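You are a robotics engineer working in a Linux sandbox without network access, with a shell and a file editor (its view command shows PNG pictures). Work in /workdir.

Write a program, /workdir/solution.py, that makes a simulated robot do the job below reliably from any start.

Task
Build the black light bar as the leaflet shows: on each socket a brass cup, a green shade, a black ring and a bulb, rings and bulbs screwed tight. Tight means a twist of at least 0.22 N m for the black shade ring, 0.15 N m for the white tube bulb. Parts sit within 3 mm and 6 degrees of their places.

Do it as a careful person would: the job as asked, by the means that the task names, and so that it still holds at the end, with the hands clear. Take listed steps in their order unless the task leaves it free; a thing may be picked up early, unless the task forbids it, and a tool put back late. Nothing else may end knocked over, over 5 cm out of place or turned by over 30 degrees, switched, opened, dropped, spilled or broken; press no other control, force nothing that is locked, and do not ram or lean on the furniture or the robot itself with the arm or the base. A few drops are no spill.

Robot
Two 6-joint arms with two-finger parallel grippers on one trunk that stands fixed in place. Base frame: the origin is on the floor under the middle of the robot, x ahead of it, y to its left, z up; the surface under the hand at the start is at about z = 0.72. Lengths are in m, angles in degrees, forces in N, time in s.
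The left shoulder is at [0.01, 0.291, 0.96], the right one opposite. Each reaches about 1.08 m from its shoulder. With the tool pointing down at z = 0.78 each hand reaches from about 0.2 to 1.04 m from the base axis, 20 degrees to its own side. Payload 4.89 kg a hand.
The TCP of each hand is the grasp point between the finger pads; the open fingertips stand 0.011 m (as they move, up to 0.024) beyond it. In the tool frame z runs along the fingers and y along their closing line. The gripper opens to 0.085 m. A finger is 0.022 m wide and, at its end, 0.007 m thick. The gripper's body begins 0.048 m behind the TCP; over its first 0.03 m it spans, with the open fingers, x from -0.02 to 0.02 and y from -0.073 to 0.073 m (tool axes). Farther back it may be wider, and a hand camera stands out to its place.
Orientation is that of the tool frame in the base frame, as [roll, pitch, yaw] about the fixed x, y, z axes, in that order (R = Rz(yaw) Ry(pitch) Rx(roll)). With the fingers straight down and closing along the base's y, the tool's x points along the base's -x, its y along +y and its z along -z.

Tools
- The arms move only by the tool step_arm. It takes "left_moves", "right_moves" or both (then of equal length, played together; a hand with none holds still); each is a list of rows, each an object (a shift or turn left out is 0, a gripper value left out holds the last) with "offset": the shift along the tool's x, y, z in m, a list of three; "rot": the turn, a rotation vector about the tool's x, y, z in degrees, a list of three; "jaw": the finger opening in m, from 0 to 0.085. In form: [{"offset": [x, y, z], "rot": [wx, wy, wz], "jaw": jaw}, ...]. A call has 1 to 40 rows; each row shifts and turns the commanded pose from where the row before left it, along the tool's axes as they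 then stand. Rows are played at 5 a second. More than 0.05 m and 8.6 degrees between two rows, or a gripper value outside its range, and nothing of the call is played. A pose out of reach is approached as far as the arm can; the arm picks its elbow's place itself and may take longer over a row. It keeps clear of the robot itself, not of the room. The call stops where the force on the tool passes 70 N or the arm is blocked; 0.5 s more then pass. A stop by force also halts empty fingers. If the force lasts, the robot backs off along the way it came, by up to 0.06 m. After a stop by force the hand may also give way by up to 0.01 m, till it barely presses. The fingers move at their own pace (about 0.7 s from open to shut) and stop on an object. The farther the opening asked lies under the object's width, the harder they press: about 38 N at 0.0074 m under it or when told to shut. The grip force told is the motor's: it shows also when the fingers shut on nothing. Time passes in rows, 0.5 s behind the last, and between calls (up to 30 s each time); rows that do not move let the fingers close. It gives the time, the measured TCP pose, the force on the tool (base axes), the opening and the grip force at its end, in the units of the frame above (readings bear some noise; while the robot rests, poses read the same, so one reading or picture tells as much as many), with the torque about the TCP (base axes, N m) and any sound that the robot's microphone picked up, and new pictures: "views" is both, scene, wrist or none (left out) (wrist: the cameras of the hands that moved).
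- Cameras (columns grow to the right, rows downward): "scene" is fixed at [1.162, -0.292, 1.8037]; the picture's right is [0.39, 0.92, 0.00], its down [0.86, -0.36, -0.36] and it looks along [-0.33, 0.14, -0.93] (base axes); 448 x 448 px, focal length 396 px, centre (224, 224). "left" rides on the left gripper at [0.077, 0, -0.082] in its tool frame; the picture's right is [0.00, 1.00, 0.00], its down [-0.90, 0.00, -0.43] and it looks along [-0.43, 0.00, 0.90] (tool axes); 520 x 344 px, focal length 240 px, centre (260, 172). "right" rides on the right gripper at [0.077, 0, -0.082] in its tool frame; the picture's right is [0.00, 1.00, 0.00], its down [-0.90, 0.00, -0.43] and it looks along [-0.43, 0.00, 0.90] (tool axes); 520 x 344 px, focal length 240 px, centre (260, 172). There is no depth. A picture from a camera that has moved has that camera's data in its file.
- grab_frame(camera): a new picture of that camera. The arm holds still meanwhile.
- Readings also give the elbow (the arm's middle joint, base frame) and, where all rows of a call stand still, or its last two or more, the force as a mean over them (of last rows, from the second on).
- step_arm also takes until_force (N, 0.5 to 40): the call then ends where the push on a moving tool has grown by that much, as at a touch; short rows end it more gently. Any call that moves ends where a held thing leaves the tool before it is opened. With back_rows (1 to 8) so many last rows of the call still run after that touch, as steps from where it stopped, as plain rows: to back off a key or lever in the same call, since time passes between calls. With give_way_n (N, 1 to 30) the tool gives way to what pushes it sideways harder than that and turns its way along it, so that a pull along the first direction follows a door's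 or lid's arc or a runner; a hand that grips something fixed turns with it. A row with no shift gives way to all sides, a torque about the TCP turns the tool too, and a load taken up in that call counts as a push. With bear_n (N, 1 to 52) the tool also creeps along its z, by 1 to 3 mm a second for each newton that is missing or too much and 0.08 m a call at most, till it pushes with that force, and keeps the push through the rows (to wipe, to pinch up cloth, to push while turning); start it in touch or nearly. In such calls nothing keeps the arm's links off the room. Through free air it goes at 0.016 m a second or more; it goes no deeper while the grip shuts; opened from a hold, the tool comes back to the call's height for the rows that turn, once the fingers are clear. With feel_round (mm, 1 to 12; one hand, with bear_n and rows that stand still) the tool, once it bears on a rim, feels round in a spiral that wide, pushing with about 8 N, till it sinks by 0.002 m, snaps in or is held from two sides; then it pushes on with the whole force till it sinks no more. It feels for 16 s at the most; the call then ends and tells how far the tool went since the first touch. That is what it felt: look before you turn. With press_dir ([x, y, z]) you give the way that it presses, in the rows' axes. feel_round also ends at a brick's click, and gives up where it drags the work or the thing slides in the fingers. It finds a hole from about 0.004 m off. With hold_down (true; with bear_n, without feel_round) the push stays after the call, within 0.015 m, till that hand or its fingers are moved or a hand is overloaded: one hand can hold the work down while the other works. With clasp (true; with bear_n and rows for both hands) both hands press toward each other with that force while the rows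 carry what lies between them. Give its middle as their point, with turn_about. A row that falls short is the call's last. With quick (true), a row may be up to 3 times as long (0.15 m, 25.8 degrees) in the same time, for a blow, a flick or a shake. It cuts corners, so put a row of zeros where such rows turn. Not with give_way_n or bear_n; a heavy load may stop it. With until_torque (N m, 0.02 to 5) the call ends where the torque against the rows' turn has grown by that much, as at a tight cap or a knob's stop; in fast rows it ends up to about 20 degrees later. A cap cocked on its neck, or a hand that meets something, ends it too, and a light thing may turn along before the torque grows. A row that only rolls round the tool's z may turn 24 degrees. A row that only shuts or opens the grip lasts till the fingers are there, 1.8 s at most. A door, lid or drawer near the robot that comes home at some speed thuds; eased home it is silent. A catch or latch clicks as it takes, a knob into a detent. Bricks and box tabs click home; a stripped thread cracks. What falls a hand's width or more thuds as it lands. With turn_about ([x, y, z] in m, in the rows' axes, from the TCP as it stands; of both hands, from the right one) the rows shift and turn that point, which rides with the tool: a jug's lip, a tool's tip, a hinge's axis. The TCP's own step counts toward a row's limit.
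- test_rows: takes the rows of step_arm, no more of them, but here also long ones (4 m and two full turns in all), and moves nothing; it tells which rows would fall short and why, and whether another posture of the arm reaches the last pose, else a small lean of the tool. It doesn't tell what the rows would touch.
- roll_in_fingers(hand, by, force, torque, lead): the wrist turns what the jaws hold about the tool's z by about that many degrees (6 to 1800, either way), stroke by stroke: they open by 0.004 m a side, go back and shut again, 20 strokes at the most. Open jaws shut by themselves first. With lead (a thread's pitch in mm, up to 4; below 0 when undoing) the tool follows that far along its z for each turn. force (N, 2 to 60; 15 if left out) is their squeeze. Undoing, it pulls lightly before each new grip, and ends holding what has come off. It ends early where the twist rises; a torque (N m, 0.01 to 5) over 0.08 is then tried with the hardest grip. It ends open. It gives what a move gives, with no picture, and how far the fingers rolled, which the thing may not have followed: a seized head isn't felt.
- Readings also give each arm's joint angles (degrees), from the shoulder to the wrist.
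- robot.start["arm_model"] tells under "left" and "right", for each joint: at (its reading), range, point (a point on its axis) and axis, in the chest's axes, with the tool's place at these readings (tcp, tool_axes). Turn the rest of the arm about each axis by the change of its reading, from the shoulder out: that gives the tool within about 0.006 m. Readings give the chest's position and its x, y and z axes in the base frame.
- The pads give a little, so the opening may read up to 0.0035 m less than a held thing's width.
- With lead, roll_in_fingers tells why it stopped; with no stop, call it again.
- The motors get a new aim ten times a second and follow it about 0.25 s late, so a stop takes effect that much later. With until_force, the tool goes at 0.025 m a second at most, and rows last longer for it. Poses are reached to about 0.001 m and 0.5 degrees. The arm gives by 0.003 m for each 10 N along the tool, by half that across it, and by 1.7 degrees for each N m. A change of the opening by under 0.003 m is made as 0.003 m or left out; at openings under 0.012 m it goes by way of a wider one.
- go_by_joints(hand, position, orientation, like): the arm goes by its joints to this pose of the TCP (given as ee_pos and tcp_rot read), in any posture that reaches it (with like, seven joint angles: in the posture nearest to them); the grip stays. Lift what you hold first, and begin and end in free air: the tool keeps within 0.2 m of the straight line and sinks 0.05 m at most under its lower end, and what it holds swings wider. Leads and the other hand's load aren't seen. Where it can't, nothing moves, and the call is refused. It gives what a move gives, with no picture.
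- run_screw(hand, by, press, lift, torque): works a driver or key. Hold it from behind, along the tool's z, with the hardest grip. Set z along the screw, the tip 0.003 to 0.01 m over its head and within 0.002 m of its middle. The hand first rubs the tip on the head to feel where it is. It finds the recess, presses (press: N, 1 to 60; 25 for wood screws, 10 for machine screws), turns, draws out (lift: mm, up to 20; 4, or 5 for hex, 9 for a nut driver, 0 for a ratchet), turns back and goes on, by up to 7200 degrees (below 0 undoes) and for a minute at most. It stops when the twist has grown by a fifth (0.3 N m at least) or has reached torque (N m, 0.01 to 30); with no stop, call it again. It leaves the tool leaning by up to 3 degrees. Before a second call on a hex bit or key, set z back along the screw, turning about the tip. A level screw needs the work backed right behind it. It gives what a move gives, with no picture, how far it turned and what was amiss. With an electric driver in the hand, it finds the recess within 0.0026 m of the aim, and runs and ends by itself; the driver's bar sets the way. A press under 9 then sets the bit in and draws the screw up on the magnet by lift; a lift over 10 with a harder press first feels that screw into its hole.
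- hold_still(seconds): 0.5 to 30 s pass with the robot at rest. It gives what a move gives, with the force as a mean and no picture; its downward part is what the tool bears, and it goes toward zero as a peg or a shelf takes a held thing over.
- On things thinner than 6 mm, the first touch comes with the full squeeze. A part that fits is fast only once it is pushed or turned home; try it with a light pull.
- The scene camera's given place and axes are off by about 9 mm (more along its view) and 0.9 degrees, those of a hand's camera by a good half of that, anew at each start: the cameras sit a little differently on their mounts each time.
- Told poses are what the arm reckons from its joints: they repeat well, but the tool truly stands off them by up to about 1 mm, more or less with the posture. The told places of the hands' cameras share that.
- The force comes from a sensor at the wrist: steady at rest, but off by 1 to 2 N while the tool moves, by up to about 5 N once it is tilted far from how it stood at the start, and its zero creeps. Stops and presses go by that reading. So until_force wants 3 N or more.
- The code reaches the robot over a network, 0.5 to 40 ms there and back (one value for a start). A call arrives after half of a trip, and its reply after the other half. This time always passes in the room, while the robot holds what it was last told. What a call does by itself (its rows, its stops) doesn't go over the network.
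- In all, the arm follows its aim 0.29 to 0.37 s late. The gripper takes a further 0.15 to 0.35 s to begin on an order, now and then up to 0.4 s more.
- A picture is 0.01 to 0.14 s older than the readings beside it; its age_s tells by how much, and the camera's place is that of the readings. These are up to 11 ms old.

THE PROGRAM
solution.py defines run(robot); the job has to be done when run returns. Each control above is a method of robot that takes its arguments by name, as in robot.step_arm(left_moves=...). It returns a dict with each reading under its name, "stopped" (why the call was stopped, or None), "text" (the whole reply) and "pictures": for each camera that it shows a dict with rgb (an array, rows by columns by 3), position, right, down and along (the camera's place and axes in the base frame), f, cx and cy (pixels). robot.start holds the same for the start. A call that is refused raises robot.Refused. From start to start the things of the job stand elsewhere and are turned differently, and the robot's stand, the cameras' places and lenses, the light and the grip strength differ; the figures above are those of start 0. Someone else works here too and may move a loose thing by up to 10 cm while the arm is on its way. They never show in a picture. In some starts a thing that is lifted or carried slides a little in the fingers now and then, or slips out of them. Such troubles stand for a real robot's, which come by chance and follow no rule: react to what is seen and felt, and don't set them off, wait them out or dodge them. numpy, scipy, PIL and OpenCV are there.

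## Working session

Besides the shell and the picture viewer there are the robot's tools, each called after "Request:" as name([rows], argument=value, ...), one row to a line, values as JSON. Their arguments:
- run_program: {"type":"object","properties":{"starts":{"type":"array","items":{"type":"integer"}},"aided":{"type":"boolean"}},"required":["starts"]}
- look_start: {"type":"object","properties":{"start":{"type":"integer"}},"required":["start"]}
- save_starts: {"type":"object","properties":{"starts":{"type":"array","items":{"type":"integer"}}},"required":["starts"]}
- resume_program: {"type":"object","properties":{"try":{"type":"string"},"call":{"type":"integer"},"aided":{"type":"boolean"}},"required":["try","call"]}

Start 0 reads:
time_s: 0.0
left_ee_pos: [0.5544, 0.0832, 0.9953]
left_tcp_rot: [-180.0, 0.0, -180.0]
left_wrist_force: [0.0, 0.0, 0.0]
left_moment: [0.0, 0.0, 0.0]
left_opening: 0.0851
left_grip_force: 0.1
left_joint angles: [21.3, 15.6, 0.0, 94.1, 109.7, 90.0, 21.3]
left_elbow: [0.1639, 0.3721, 1.369]
right_ee_pos: [0.4692, -0.4274, 1.0597]
right_tcp_rot: [-180.0, 0.0, 180.0]
right_wrist_force: [0.0, 0.0, 0.0]
right_moment: [0.0, 0.0, 0.0]
right_opening: 0.0851
right_grip_force: 0.0
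right_joint angles: [-20.1, -13.4, 0.0, 113.9, 100.5, 90.0, -20.2]
right_elbow: [-0.0299, -0.379, 1.3729]
chest position: [0.0, 0.0001, 0.96]
chest axes: [[1.0, 0.0, 0.0], [0.0, 1.0, 0.0], [0.0, 0.0, 1.0]]
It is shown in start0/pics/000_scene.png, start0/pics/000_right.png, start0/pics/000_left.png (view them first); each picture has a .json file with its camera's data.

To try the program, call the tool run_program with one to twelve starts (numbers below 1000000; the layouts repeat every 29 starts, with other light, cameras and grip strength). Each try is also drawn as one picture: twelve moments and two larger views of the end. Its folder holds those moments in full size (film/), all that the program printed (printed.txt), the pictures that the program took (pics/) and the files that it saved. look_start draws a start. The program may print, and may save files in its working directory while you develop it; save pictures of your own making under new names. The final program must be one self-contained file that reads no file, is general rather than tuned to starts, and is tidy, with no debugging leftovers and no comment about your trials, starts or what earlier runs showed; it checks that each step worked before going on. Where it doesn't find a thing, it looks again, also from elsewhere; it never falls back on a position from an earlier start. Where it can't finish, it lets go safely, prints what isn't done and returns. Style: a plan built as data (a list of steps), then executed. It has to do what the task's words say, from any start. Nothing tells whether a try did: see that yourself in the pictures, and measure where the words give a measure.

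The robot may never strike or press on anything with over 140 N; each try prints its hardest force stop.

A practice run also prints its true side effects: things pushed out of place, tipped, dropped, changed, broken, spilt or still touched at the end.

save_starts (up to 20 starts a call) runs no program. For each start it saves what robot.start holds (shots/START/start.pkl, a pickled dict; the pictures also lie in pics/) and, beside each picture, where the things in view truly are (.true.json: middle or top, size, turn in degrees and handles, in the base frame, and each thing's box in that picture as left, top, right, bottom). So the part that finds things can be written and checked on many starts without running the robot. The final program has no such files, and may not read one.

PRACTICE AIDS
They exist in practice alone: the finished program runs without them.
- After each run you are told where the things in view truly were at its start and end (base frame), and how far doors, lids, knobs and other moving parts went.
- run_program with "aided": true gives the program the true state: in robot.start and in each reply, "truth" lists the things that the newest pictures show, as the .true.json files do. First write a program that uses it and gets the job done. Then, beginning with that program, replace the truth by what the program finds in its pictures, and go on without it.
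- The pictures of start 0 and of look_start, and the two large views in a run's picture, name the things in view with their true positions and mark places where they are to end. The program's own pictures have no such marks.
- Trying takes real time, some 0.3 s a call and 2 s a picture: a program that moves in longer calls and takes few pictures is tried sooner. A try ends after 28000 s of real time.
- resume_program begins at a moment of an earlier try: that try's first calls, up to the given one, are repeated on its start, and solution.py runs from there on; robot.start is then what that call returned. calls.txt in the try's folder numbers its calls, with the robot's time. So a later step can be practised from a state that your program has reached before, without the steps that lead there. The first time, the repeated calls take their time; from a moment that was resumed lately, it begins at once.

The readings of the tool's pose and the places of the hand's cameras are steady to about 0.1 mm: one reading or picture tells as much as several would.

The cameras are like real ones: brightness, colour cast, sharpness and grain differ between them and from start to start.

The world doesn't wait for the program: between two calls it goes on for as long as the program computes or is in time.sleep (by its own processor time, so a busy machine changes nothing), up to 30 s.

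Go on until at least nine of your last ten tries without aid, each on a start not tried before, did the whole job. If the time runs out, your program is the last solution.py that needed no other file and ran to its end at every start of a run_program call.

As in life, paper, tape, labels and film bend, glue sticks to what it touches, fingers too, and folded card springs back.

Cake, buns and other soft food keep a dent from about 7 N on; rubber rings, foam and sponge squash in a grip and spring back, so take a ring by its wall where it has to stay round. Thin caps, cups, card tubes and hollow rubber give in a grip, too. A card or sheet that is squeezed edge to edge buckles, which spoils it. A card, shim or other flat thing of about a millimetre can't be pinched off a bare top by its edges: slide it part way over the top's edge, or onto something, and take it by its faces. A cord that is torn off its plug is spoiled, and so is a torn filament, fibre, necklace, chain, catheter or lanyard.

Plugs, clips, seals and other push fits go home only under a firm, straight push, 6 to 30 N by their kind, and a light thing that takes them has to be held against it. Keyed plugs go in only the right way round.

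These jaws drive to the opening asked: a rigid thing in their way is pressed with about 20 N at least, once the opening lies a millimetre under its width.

```bash
cd /workdir; ls -laR . | head -50; for f in start0/pics/*.json; do echo $f; cat $f; echo; done; nproc; python3 -V; pip list 2>/dev/null
```

```text
.:
total 16
drwxr-xr-x  4 agent agent 4096 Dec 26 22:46 .
drwxr-xr-x 22 root  root  4096 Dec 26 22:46 ..
drwxr-xr-x  2 agent agent 4096 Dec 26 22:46 pics
drwxr-xr-x  3 agent agent 4096 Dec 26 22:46 start0

./pics:
total 8
drwxr-xr-x 2 agent agent 4096 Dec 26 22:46 .
drwxr-xr-x 4 agent agent 4096 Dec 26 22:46 ..

./start0:
total 12
drwxr-xr-x 3 agent agent 4096 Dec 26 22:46 .
drwxr-xr-x 4 agent agent 4096 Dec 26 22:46 ..
drwxr-xr-x 2 agent agent 4096 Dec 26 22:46 pics

./start0/pics:
total 916
drwxr-xr-x 2 agent agent   4096 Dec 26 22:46 .
drwxr-xr-x 3 agent agent   4096 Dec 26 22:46 ..
-rw-r--r-- 1 agent agent    194 Jan  1  1970 000_left.json
-rw-r--r-- 1 agent agent 295707 Jan  1  1970 000_left.png
-rw-r--r-- 1 agent agent    196 Jan  1  1970 000_right.json
-rw-r--r-- 1 agent agent 286108 Jan  1  1970 000_right.png
-rw-r--r-- 1 agent agent    196 Jan  1  1970 000_scene.json
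-rw-r--r-- 1 agent agent 331495 Jan  1  1970 000_scene.png
start0/pics/000_left.json
{"position": [0.477, 0.0829, 1.0759], "right": [-0.0003, 1.0, -0.0002], "down": [0.903, 0.0004, 0.4296], "along": [0.4296, -0.0001, -0.903], "f": 240.2, "cx": 260.0, "cy": 172.0, "age_s": 0.018}
start0/pics/000_right.json
{"position": [0.3928, -0.4276, 1.1408], "right": [-0.0004, 1.0, 0.0001], "down": [0.9032, 0.0002, 0.4293], "along": [0.4293, 0.0003, -0.9032], "f": 240.2, "cx": 260.0, "cy": 172.0, "age_s": 0.019}
start0/pics/000_scene.json
{"position": [1.162, -0.292, 1.8037], "right": [0.3858, 0.9226, 0.0], "down": [0.8622, -0.3605, -0.3559], "along": [-0.3284, 0.1373, -0.9345], "f": 396.5, "cx": 224.0, "cy": 224.0, "age_s": 0.023}
2
Python 3.13.15
```

View /workdir/start0/pics/000_scene.png

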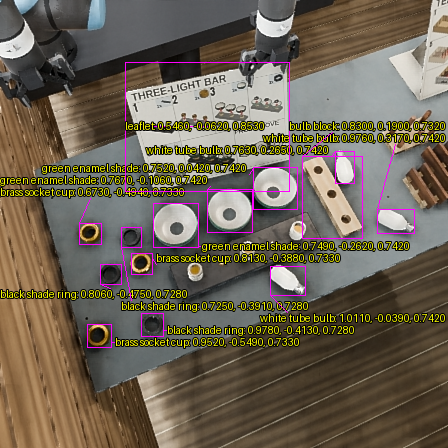

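View /workdir/start0/pics/000_left.png

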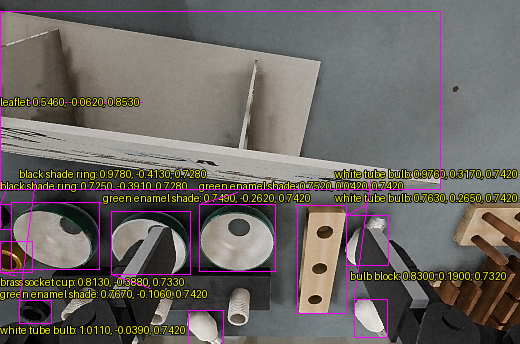

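View /workdir/start0/pics/000_right.png

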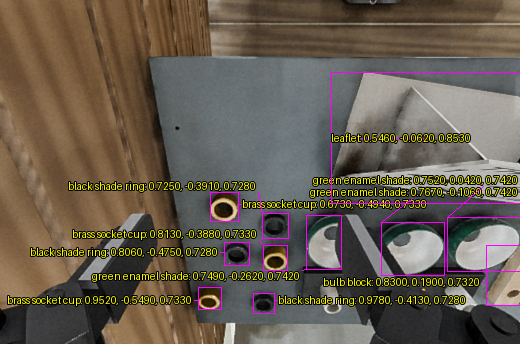

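Request:
save_starts(starts=[0,1,2,3,4,5,6,7,8,9,10,11,12,13,14,15,16,17,18,19])

```text
shots/0: start.pkl, pics/000_scene.true.json, pics/000_right.true.json, pics/000_left.true.json
shots/1: start.pkl, pics/000_scene.true.json, pics/000_right.true.json, pics/000_left.true.json
shots/2: start.pkl, pics/000_scene.true.json, pics/000_right.true.json, pics/000_left.true.json
shots/3: start.pkl, pics/000_scene.true.json, pics/000_right.true.json, pics/000_left.true.json
shots/4: start.pkl, pics/000_scene.true.json, pics/000_right.true.json, pics/000_left.true.json
shots/5: start.pkl, pics/000_scene.true.json, pics/000_right.true.json, pics/000_left.true.json
shots/6: start.pkl, pics/000_scene.true.json, pics/000_right.true.json, pics/000_left.true.json
shots/7: start.pkl, pics/000_scene.true.json, pics/000_right.true.json, pics/000_left.true.json
shots/8: start.pkl, pics/000_scene.true.json, pics/000_right.true.json, pics/000_left.true.json
shots/9: start.pkl, pics/000_scene.true.json, pics/000_right.true.json, pics/000_left.true.json
shots/10: start.pkl, pics/000_scene.true.json, pics/000_right.true.json, pics/000_left.true.json
shots/11: start.pkl, pics/000_scene.true.json, pics/000_right.true.json, pics/000_left.true.json
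shots/12: start.pkl, pics/000_scene.true.json, pics/000_right.true.json, pics/000_left.true.json
shots/13: start.pkl, pics/000_scene.true.json, pics/000_right.true.json, pics/000_left.true.json
shots/14: start.pkl, pics/000_scene.true.json, pics/000_right.true.json, pics/000_left.true.json
shots/15: start.pkl, pics/000_scene.true.json, pics/000_right.true.json, pics/000_left.true.json
shots/16: start.pkl, pics/000_scene.true.json, pics/000_right.true.json, pics/000_left.true.json
shots/17: start.pkl, pics/000_scene.true.json, pics/000_right.true.json, pics/000_left.true.json
shots/18: start.pkl, pics/000_scene.true.json, pics/000_right.true.json, pics/000_left.true.json
shots/19: start.pkl, pics/000_scene.true.json, pics/000_right.true.json, pics/000_left.true.json
```

```bash
cd /workdir; ls -la shots/0 shots/0/pics; cat shots/0/pics/000_scene.true.json; python3 -c "
import pickle
d=pickle.load(open('shots/0/start.pkl','rb'))
for k,v in d.items():
    if k=='pictures':
        for c,p in v.items(): print(c,{a:(b if a!='rgb' else b.shape) for a,b in p.items()})
    else: print(k,v)
"; python3 -c "
import numpy,scipy,cv2,PIL;print(numpy.__version__,scipy.__version__,cv2.__version__,PIL.__version__)
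import pkgutil;print([m.name for m in pkgutil.iter_modules()][-60:])"; free -g
```

```text
shots/0:
total 1656
drwxr-xr-x  3 agent agent    4096 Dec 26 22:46 .
drwxr-xr-x 22 agent agent    4096 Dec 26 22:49 ..
drwxr-xr-x  2 agent agent    4096 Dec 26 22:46 pics
-rw-r--r--  1 agent agent 1680006 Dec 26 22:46 start.pkl

shots/0/pics:
total 900
drwxr-xr-x 2 agent agent   4096 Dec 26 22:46 .
drwxr-xr-x 3 agent agent   4096 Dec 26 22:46 ..
-rw-r--r-- 1 agent agent    194 Jan  1  1970 000_left.json
-rw-r--r-- 1 agent agent 292821 Jan  1  1970 000_left.png
-rw-r--r-- 1 agent agent   2400 Jan  1  1970 000_left.true.json
-rw-r--r-- 1 agent agent    196 Jan  1  1970 000_right.json
-rw-r--r-- 1 agent agent 282100 Jan  1  1970 000_right.png
-rw-r--r-- 1 agent agent   2412 Jan  1  1970 000_right.true.json
-rw-r--r-- 1 agent agent    196 Jan  1  1970 000_scene.json
-rw-r--r-- 1 agent agent 310123 Jan  1  1970 000_scene.png
-rw-r--r-- 1 agent agent   2497 Jan  1  1970 000_scene.true.json
{"time_s": 0.0, "things": [{"name": "brass socket cup", "centre": [0.673, -0.494, 0.733], "size": [0.054, 0.054, 0.026], "yaw": 115.0, "tilt": 0, "foot_top_z": [0.72, 0.746], "box": [79, 223, 101, 244]}, {"name": "green enamel shade", "centre": [0.749, -0.262, 0.742], "size": [0.125, 0.125, 0.044], "yaw": 91.0, "tilt": 0, "foot_top_z": [0.72, 0.764], "box": [153, 203, 198, 247]}, {"name": "brass socket cup", "centre": [0.813, -0.388, 0.733], "size": [0.054, 0.054, 0.026], "yaw": 60.0, "tilt": 0, "foot_top_z": [0.72, 0.746], "box": [131, 253, 152, 274]}, {"name": "green enamel shade", "centre": [0.767, -0.106, 0.742], "size": [0.125, 0.125, 0.044], "yaw": 93.0, "tilt": 0, "foot_top_z": [0.72, 0.764], "box": [207, 189, 252, 232]}, {"name": "brass socket cup", "centre": [0.952, -0.549, 0.733], "size": [0.054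, 0.054, 0.026], "yaw": -45.0, "tilt": 0, "foot_top_z": [0.72, 0.746], "box": [87, 324, 111, 347]}, {"name": "green enamel shade", "centre": [0.752, 0.042, 0.742], "size": [0.125, 0.125, 0.044], "yaw": 89.0, "tilt": 0, "foot_top_z": [0.72, 0.764], "box": [253, 167, 297, 209]}, {"name": "black shade ring", "centre": [0.806, -0.475, 0.728], "size": [0.055, 0.055, 0.016], "yaw": -180.0, "tilt": 0, "foot_top_z": [0.72, 0.736], "box": [100, 264, 121, 284]}, {"name": "white tube bulb", "centre": [0.763, 0.265, 0.742], "size": [0.045, 0.045, 0.103], "yaw": 69.0, "tilt": 93, "foot_top_z": [0.711, 0.774], "box": [335, 151, 354, 183]}, {"name": "black shade ring", "centre": [0.725, -0.391, 0.728], "size": [0.055, 0.055, 0.016], "yaw": -107.0, "tilt": 0, "foot_top_z": [0.72, 0.736], "box": [121, 227, 141, 247]}, {"name": "white tube bulb", "centre": [1.011, -0.039, 0.742], "size": [0.045, 0.045, 0.103], "yaw": -67.0, "tilt": 93, "foot_top_z": [0.711, 0.774], "box": [270, 266, 305, 295]}, {"name": "black shade ring", "centre": [0.978, -0.413, 0.728], "size": [0.055, 0.055, 0.016], "yaw": -145.0, "tilt": 0, "foot_top_z": [0.72, 0.736], "box": [141, 313, 163, 336]}, {"name": "white tube bulb", "centre": [0.976, 0.317, 0.742], "size": [0.045, 0.045, 0.103], "yaw": -59.0, "tilt": 93, "foot_top_z": [0.711, 0.774], "box": [377, 209, 414, 233]}, {"name": "leaflet", "centre": [0.546, -0.062, 0.853], "size": [0.42, 0.193, 0.265], "yaw": 82.0, "tilt": 0, "foot_top_z": [0.72, 0.985], "box": [125, 62, 289, 191]}, {"name": "bulb block", "centre": [0.83, 0.19, 0.732], "size": [0.06, 0.25, 0.024], "yaw": 90.0, "tilt": 0, "foot_top_z": [0.72, 0.744], "box": [302, 156, 362, 238]}]}stopped None
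text time_s: 0.0
left_ee_pos: [0.5544, 0.0832, 0.9953]
left_tcp_rot: [-180.0, 0.0, -180.0]
left_wrist_force: [0.0, 0.0, 0.0]
left_moment: [0.0, 0.0, 0.0]
left_opening: 0.0851
left_grip_force: 0.1
left_joint angles: [21.3, 15.6, 0.0, 94.1, 109.7, 90.0, 21.3]
left_elbow: [0.1639, 0.3721, 1.369]
right_ee_pos: [0.4692, -0.4274, 1.0597]
right_tcp_rot: [-180.0, 0.0, 180.0]
right_wrist_force: [0.0, 0.0, 0.0]
right_moment: [0.0, 0.0, 0.0]
right_opening: 0.0851
right_grip_force: 0.0
right_joint angles: [-20.1, -13.4, 0.0, 113.9, 100.5, 90.0, -20.2]
right_elbow: [-0.0299, -0.379, 1.3729]
chest position: [0.0, 0.0001, 0.96]
chest axes: [[1.0, 0.0, 0.0], [0.0, 1.0, 0.0], [0.0, 0.0, 1.0]]
time_s 0.0
left_ee_pos [0.5544, 0.0832, 0.9953]
left_tcp_rot [-180.0, 0.0, -180.0]
left_wrist_force [0.0, 0.0, 0.0]
left_moment [0.0, 0.0, 0.0]
left_opening 0.0851
left_grip_force 0.1
left_joint angles [21.3, 15.6, 0.0, 94.1, 109.7, 90.0, 21.3]
left_elbow [0.1639, 0.3721, 1.369]
right_ee_pos [0.4692, -0.4274, 1.0597]
right_tcp_rot [-180.0, 0.0, 180.0]
right_wrist_force [0.0, 0.0, 0.0]
right_moment [0.0, 0.0, 0.0]
right_opening 0.0851
right_grip_force 0.0
right_joint angles [-20.1, -13.4, 0.0, 113.9, 100.5, 90.0, -20.2]
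right_elbow [-0.0299, -0.379, 1.3729]
chest position [0.0, 0.0001, 0.96]
chest axes [[1.0, 0.0, 0.0], [0.0, 1.0, 0.0], [0.0, 0.0, 1.0]]
scene {'position': array([ 1.162 , -0.292 ,  1.8037]), 'right': array([0.3858, 0.9226, 0.    ]), 'down': array([ 0.8622, -0.3605, -0.3559]), 'along': array([-0.3284,  0.1373, -0.9345]), 'f': 396.5, 'cx': 224.0, 'cy': 224.0, 'age_s': 0.023, 'rgb': (448, 448, 3)}
right {'position': array([ 0.3928, -0.4276,  1.1408]), 'right': array([-4.e-04,  1.e+00,  1.e-04]), 'down': array([9.032e-01, 2.000e-04, 4.293e-01]), 'along': array([ 4.293e-01,  3.000e-04, -9.032e-01]), 'f': 240.2, 'cx': 260.0, 'cy': 172.0, 'age_s': 0.019, 'rgb': (344, 520, 3)}
left {'position': array([0.477 , 0.0829, 1.0759]), 'right': array([-3.e-04,  1.e+00, -2.e-04]), 'down': array([9.030e-01, 4.000e-04, 4.296e-01]), 'along': array([ 4.296e-01, -1.000e-04, -9.030e-01]), 'f': 240.2, 'cx': 260.0, 'cy': 172.0, 'age_s': 0.018, 'rgb': (344, 520, 3)}
arm_model {'left': {'at': [21.33, 15.55, 0.0, 94.14, 109.69, 89.99, 21.33], 'range': [[-170.0, 170.0], [-95.0, 112.0], [0.0, 0.0], [2.0, 164.0], [-66.0, 273.0], [-170.0, 170.0], [-175.0, 175.0]], 'point': [[0.06, 0.42, 0.0], [0.0098, 0.2915, 0.0], [0.0098, 0.2915, 0.0], [0.1636, 0.372, 0.4094], [0.5074, 0.2377, 0.2773], [0.4612, 0.1194, 0.2773], [0.5543, 0.083, 0.1773]], 'axis': [[0.0, 0.0, -1.0], [0.3638, 0.9315, 0.0], [0.0, 0.0, 0.0], [0.3638, 0.9315, 0.0], [-0.3638, -0.9315, 0.0], [0.9315, -0.3638, -0.0001], [0.0001, 0.0002, 1.0]], 'slides': [False, False, False, False, False, False, False], 'tcp': [0.5543, 0.083, 0.0353], 'tool_axes': [[-1.0, 0.0, 0.0001], [0.0, 1.0, -0.0002], [-0.0001, -0.0002, -1.0]]}, 'right': {'at': [-20.14, -13.42, 0.0, 113.94, 100.5, 90.0, -20.16], 'range': [[-170.0, 170.0], [-95.0, 112.0], [0.0, 0.0], [2.0,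 164.0], [-66.0, 273.0], [-170.0, 170.0], [-175.0, 175.0]], 'point': [[0.06, -0.42, 0.0], [0.1075, -0.2904, 0.0], [0.1075, -0.2904, 0.0], [-0.0302, -0.3795, 0.4134], [0.3316, -0.5122, 0.3418], [0.3754, -0.393, 0.3418], [0.4692, -0.4274, 0.2417]], 'axis': [[0.0, 0.0, 1.0], [0.3444, 0.9388, 0.0], [0.0, 0.0, 0.0], [0.3444, 0.9388, 0.0], [-0.3444, -0.9388, 0.0], [-0.9388, 0.3444, 0.0005], [-0.0005, 0.0001, -1.0]], 'slides': [False, False, False, False, False, False, False], 'tcp': [0.4691, -0.4274, 0.0997], 'tool_axes': [[-1.0, -0.0003, 0.0005], [-0.0003, 1.0, 0.0001], [-0.0005, 0.0001, -1.0]]}}
2.3.5 1.16.1 4.12.0 12.3.0
['_md5', '_multibytecodec', '_multiprocessing', '_opcode', '_pickle', '_posixshmem', '_posixsubprocess', '_queue', '_random', '_sha1', '_sha2', '_sha3', '_socket', '_sqlite3', '_ssl', '_statistics', '_struct', '_testbuffer', '_testcapi', '_testclinic', '_testclinic_limited', '_testexternalinspection', '_testimportmultiple', '_testinternalcapi', '_testlimitedcapi', '_testmultiphase', '_testsinglephase', '_uuid', '_xxtestfuzz', '_zoneinfo', 'array', 'binascii', 'cmath', 'fcntl', 'grp', 'math', 'mmap', 'pyexpat', 'readline', 'resource', 'select', 'syslog', 'termios', 'unicodedata', 'xxlimited', 'xxlimited_35', 'xxsubtype', 'zlib', 'OpenGL', 'PIL', 'absl', 'etils', 'fsspec', 'glfw', 'importlib_resources', 'mujoco', 'numpy', 'scipy', 'typing_extensions', 'zipp']
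               total        used        free      shared  buff/cache   available
Mem:               3           0           3           0           0           3
Swap:              0           0           0
```

Request:
save_starts(starts=[20,21,22,23,24,25,26,27,28])

```text
shots/20: start.pkl, pics/000_scene.true.json, pics/000_right.true.json, pics/000_left.true.json
shots/21: start.pkl, pics/000_scene.true.json, pics/000_right.true.json, pics/000_left.true.json
shots/22: start.pkl, pics/000_scene.true.json, pics/000_right.true.json, pics/000_left.true.json
shots/23: start.pkl, pics/000_scene.true.json, pics/000_right.true.json, pics/000_left.true.json
shots/24: start.pkl, pics/000_scene.true.json, pics/000_right.true.json, pics/000_left.true.json
shots/25: start.pkl, pics/000_scene.true.json, pics/000_right.true.json, pics/000_left.true.json
shots/26: start.pkl, pics/000_scene.true.json, pics/000_right.true.json, pics/000_left.true.json
shots/27: start.pkl, pics/000_scene.true.json, pics/000_right.true.json, pics/000_left.true.json
shots/28: start.pkl, pics/000_scene.true.json, pics/000_right.true.json, pics/000_left.true.json
```

```bash
cd /workdir; mkdir -p v; cat > mont.py <<'E'
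import sys,cv2,numpy as np
def mont(files,out,cols=3,scale=1.0,labels=None):
    ims=[cv2.imread(f) if isinstance(f,str) else f for f in files]
    ims=[cv2.resize(i,None,fx=scale,fy=scale,interpolation=cv2.INTER_CUBIC) for i in ims]
    h=max(i.shape[0] for i in ims);w=max(i.shape[1] for i in ims)
    rows=(len(ims)+cols-1)//cols
    M=np.zeros((rows*h,cols*w,3),np.uint8)
    for k,i in enumerate(ims):
        i=i.copy()
        if labels: cv2.putText(i,str(labels[k]),(4,16),0,0.55,(0,255,255),2)
        M[k//cols*h:k//cols*h+i.shape[0],k%cols*w:k%cols*w+i.shape[1]]=i
    cv2.imwrite(out,M)
E
python3 -c "
from mont import *
mont(['shots/0/pics/000_scene.png'],'v/a.png',1,3)
mont([f'shots/{i}/pics/000_scene.png' for i in range(1,13)],'v/b.png',4,1,list(range(1,13)))
mont([f'shots/{i}/pics/000_scene.png' for i in range(13,29)],'v/c.png',4,1,list(range(13,29)))
"
```

```text
(no output)
```

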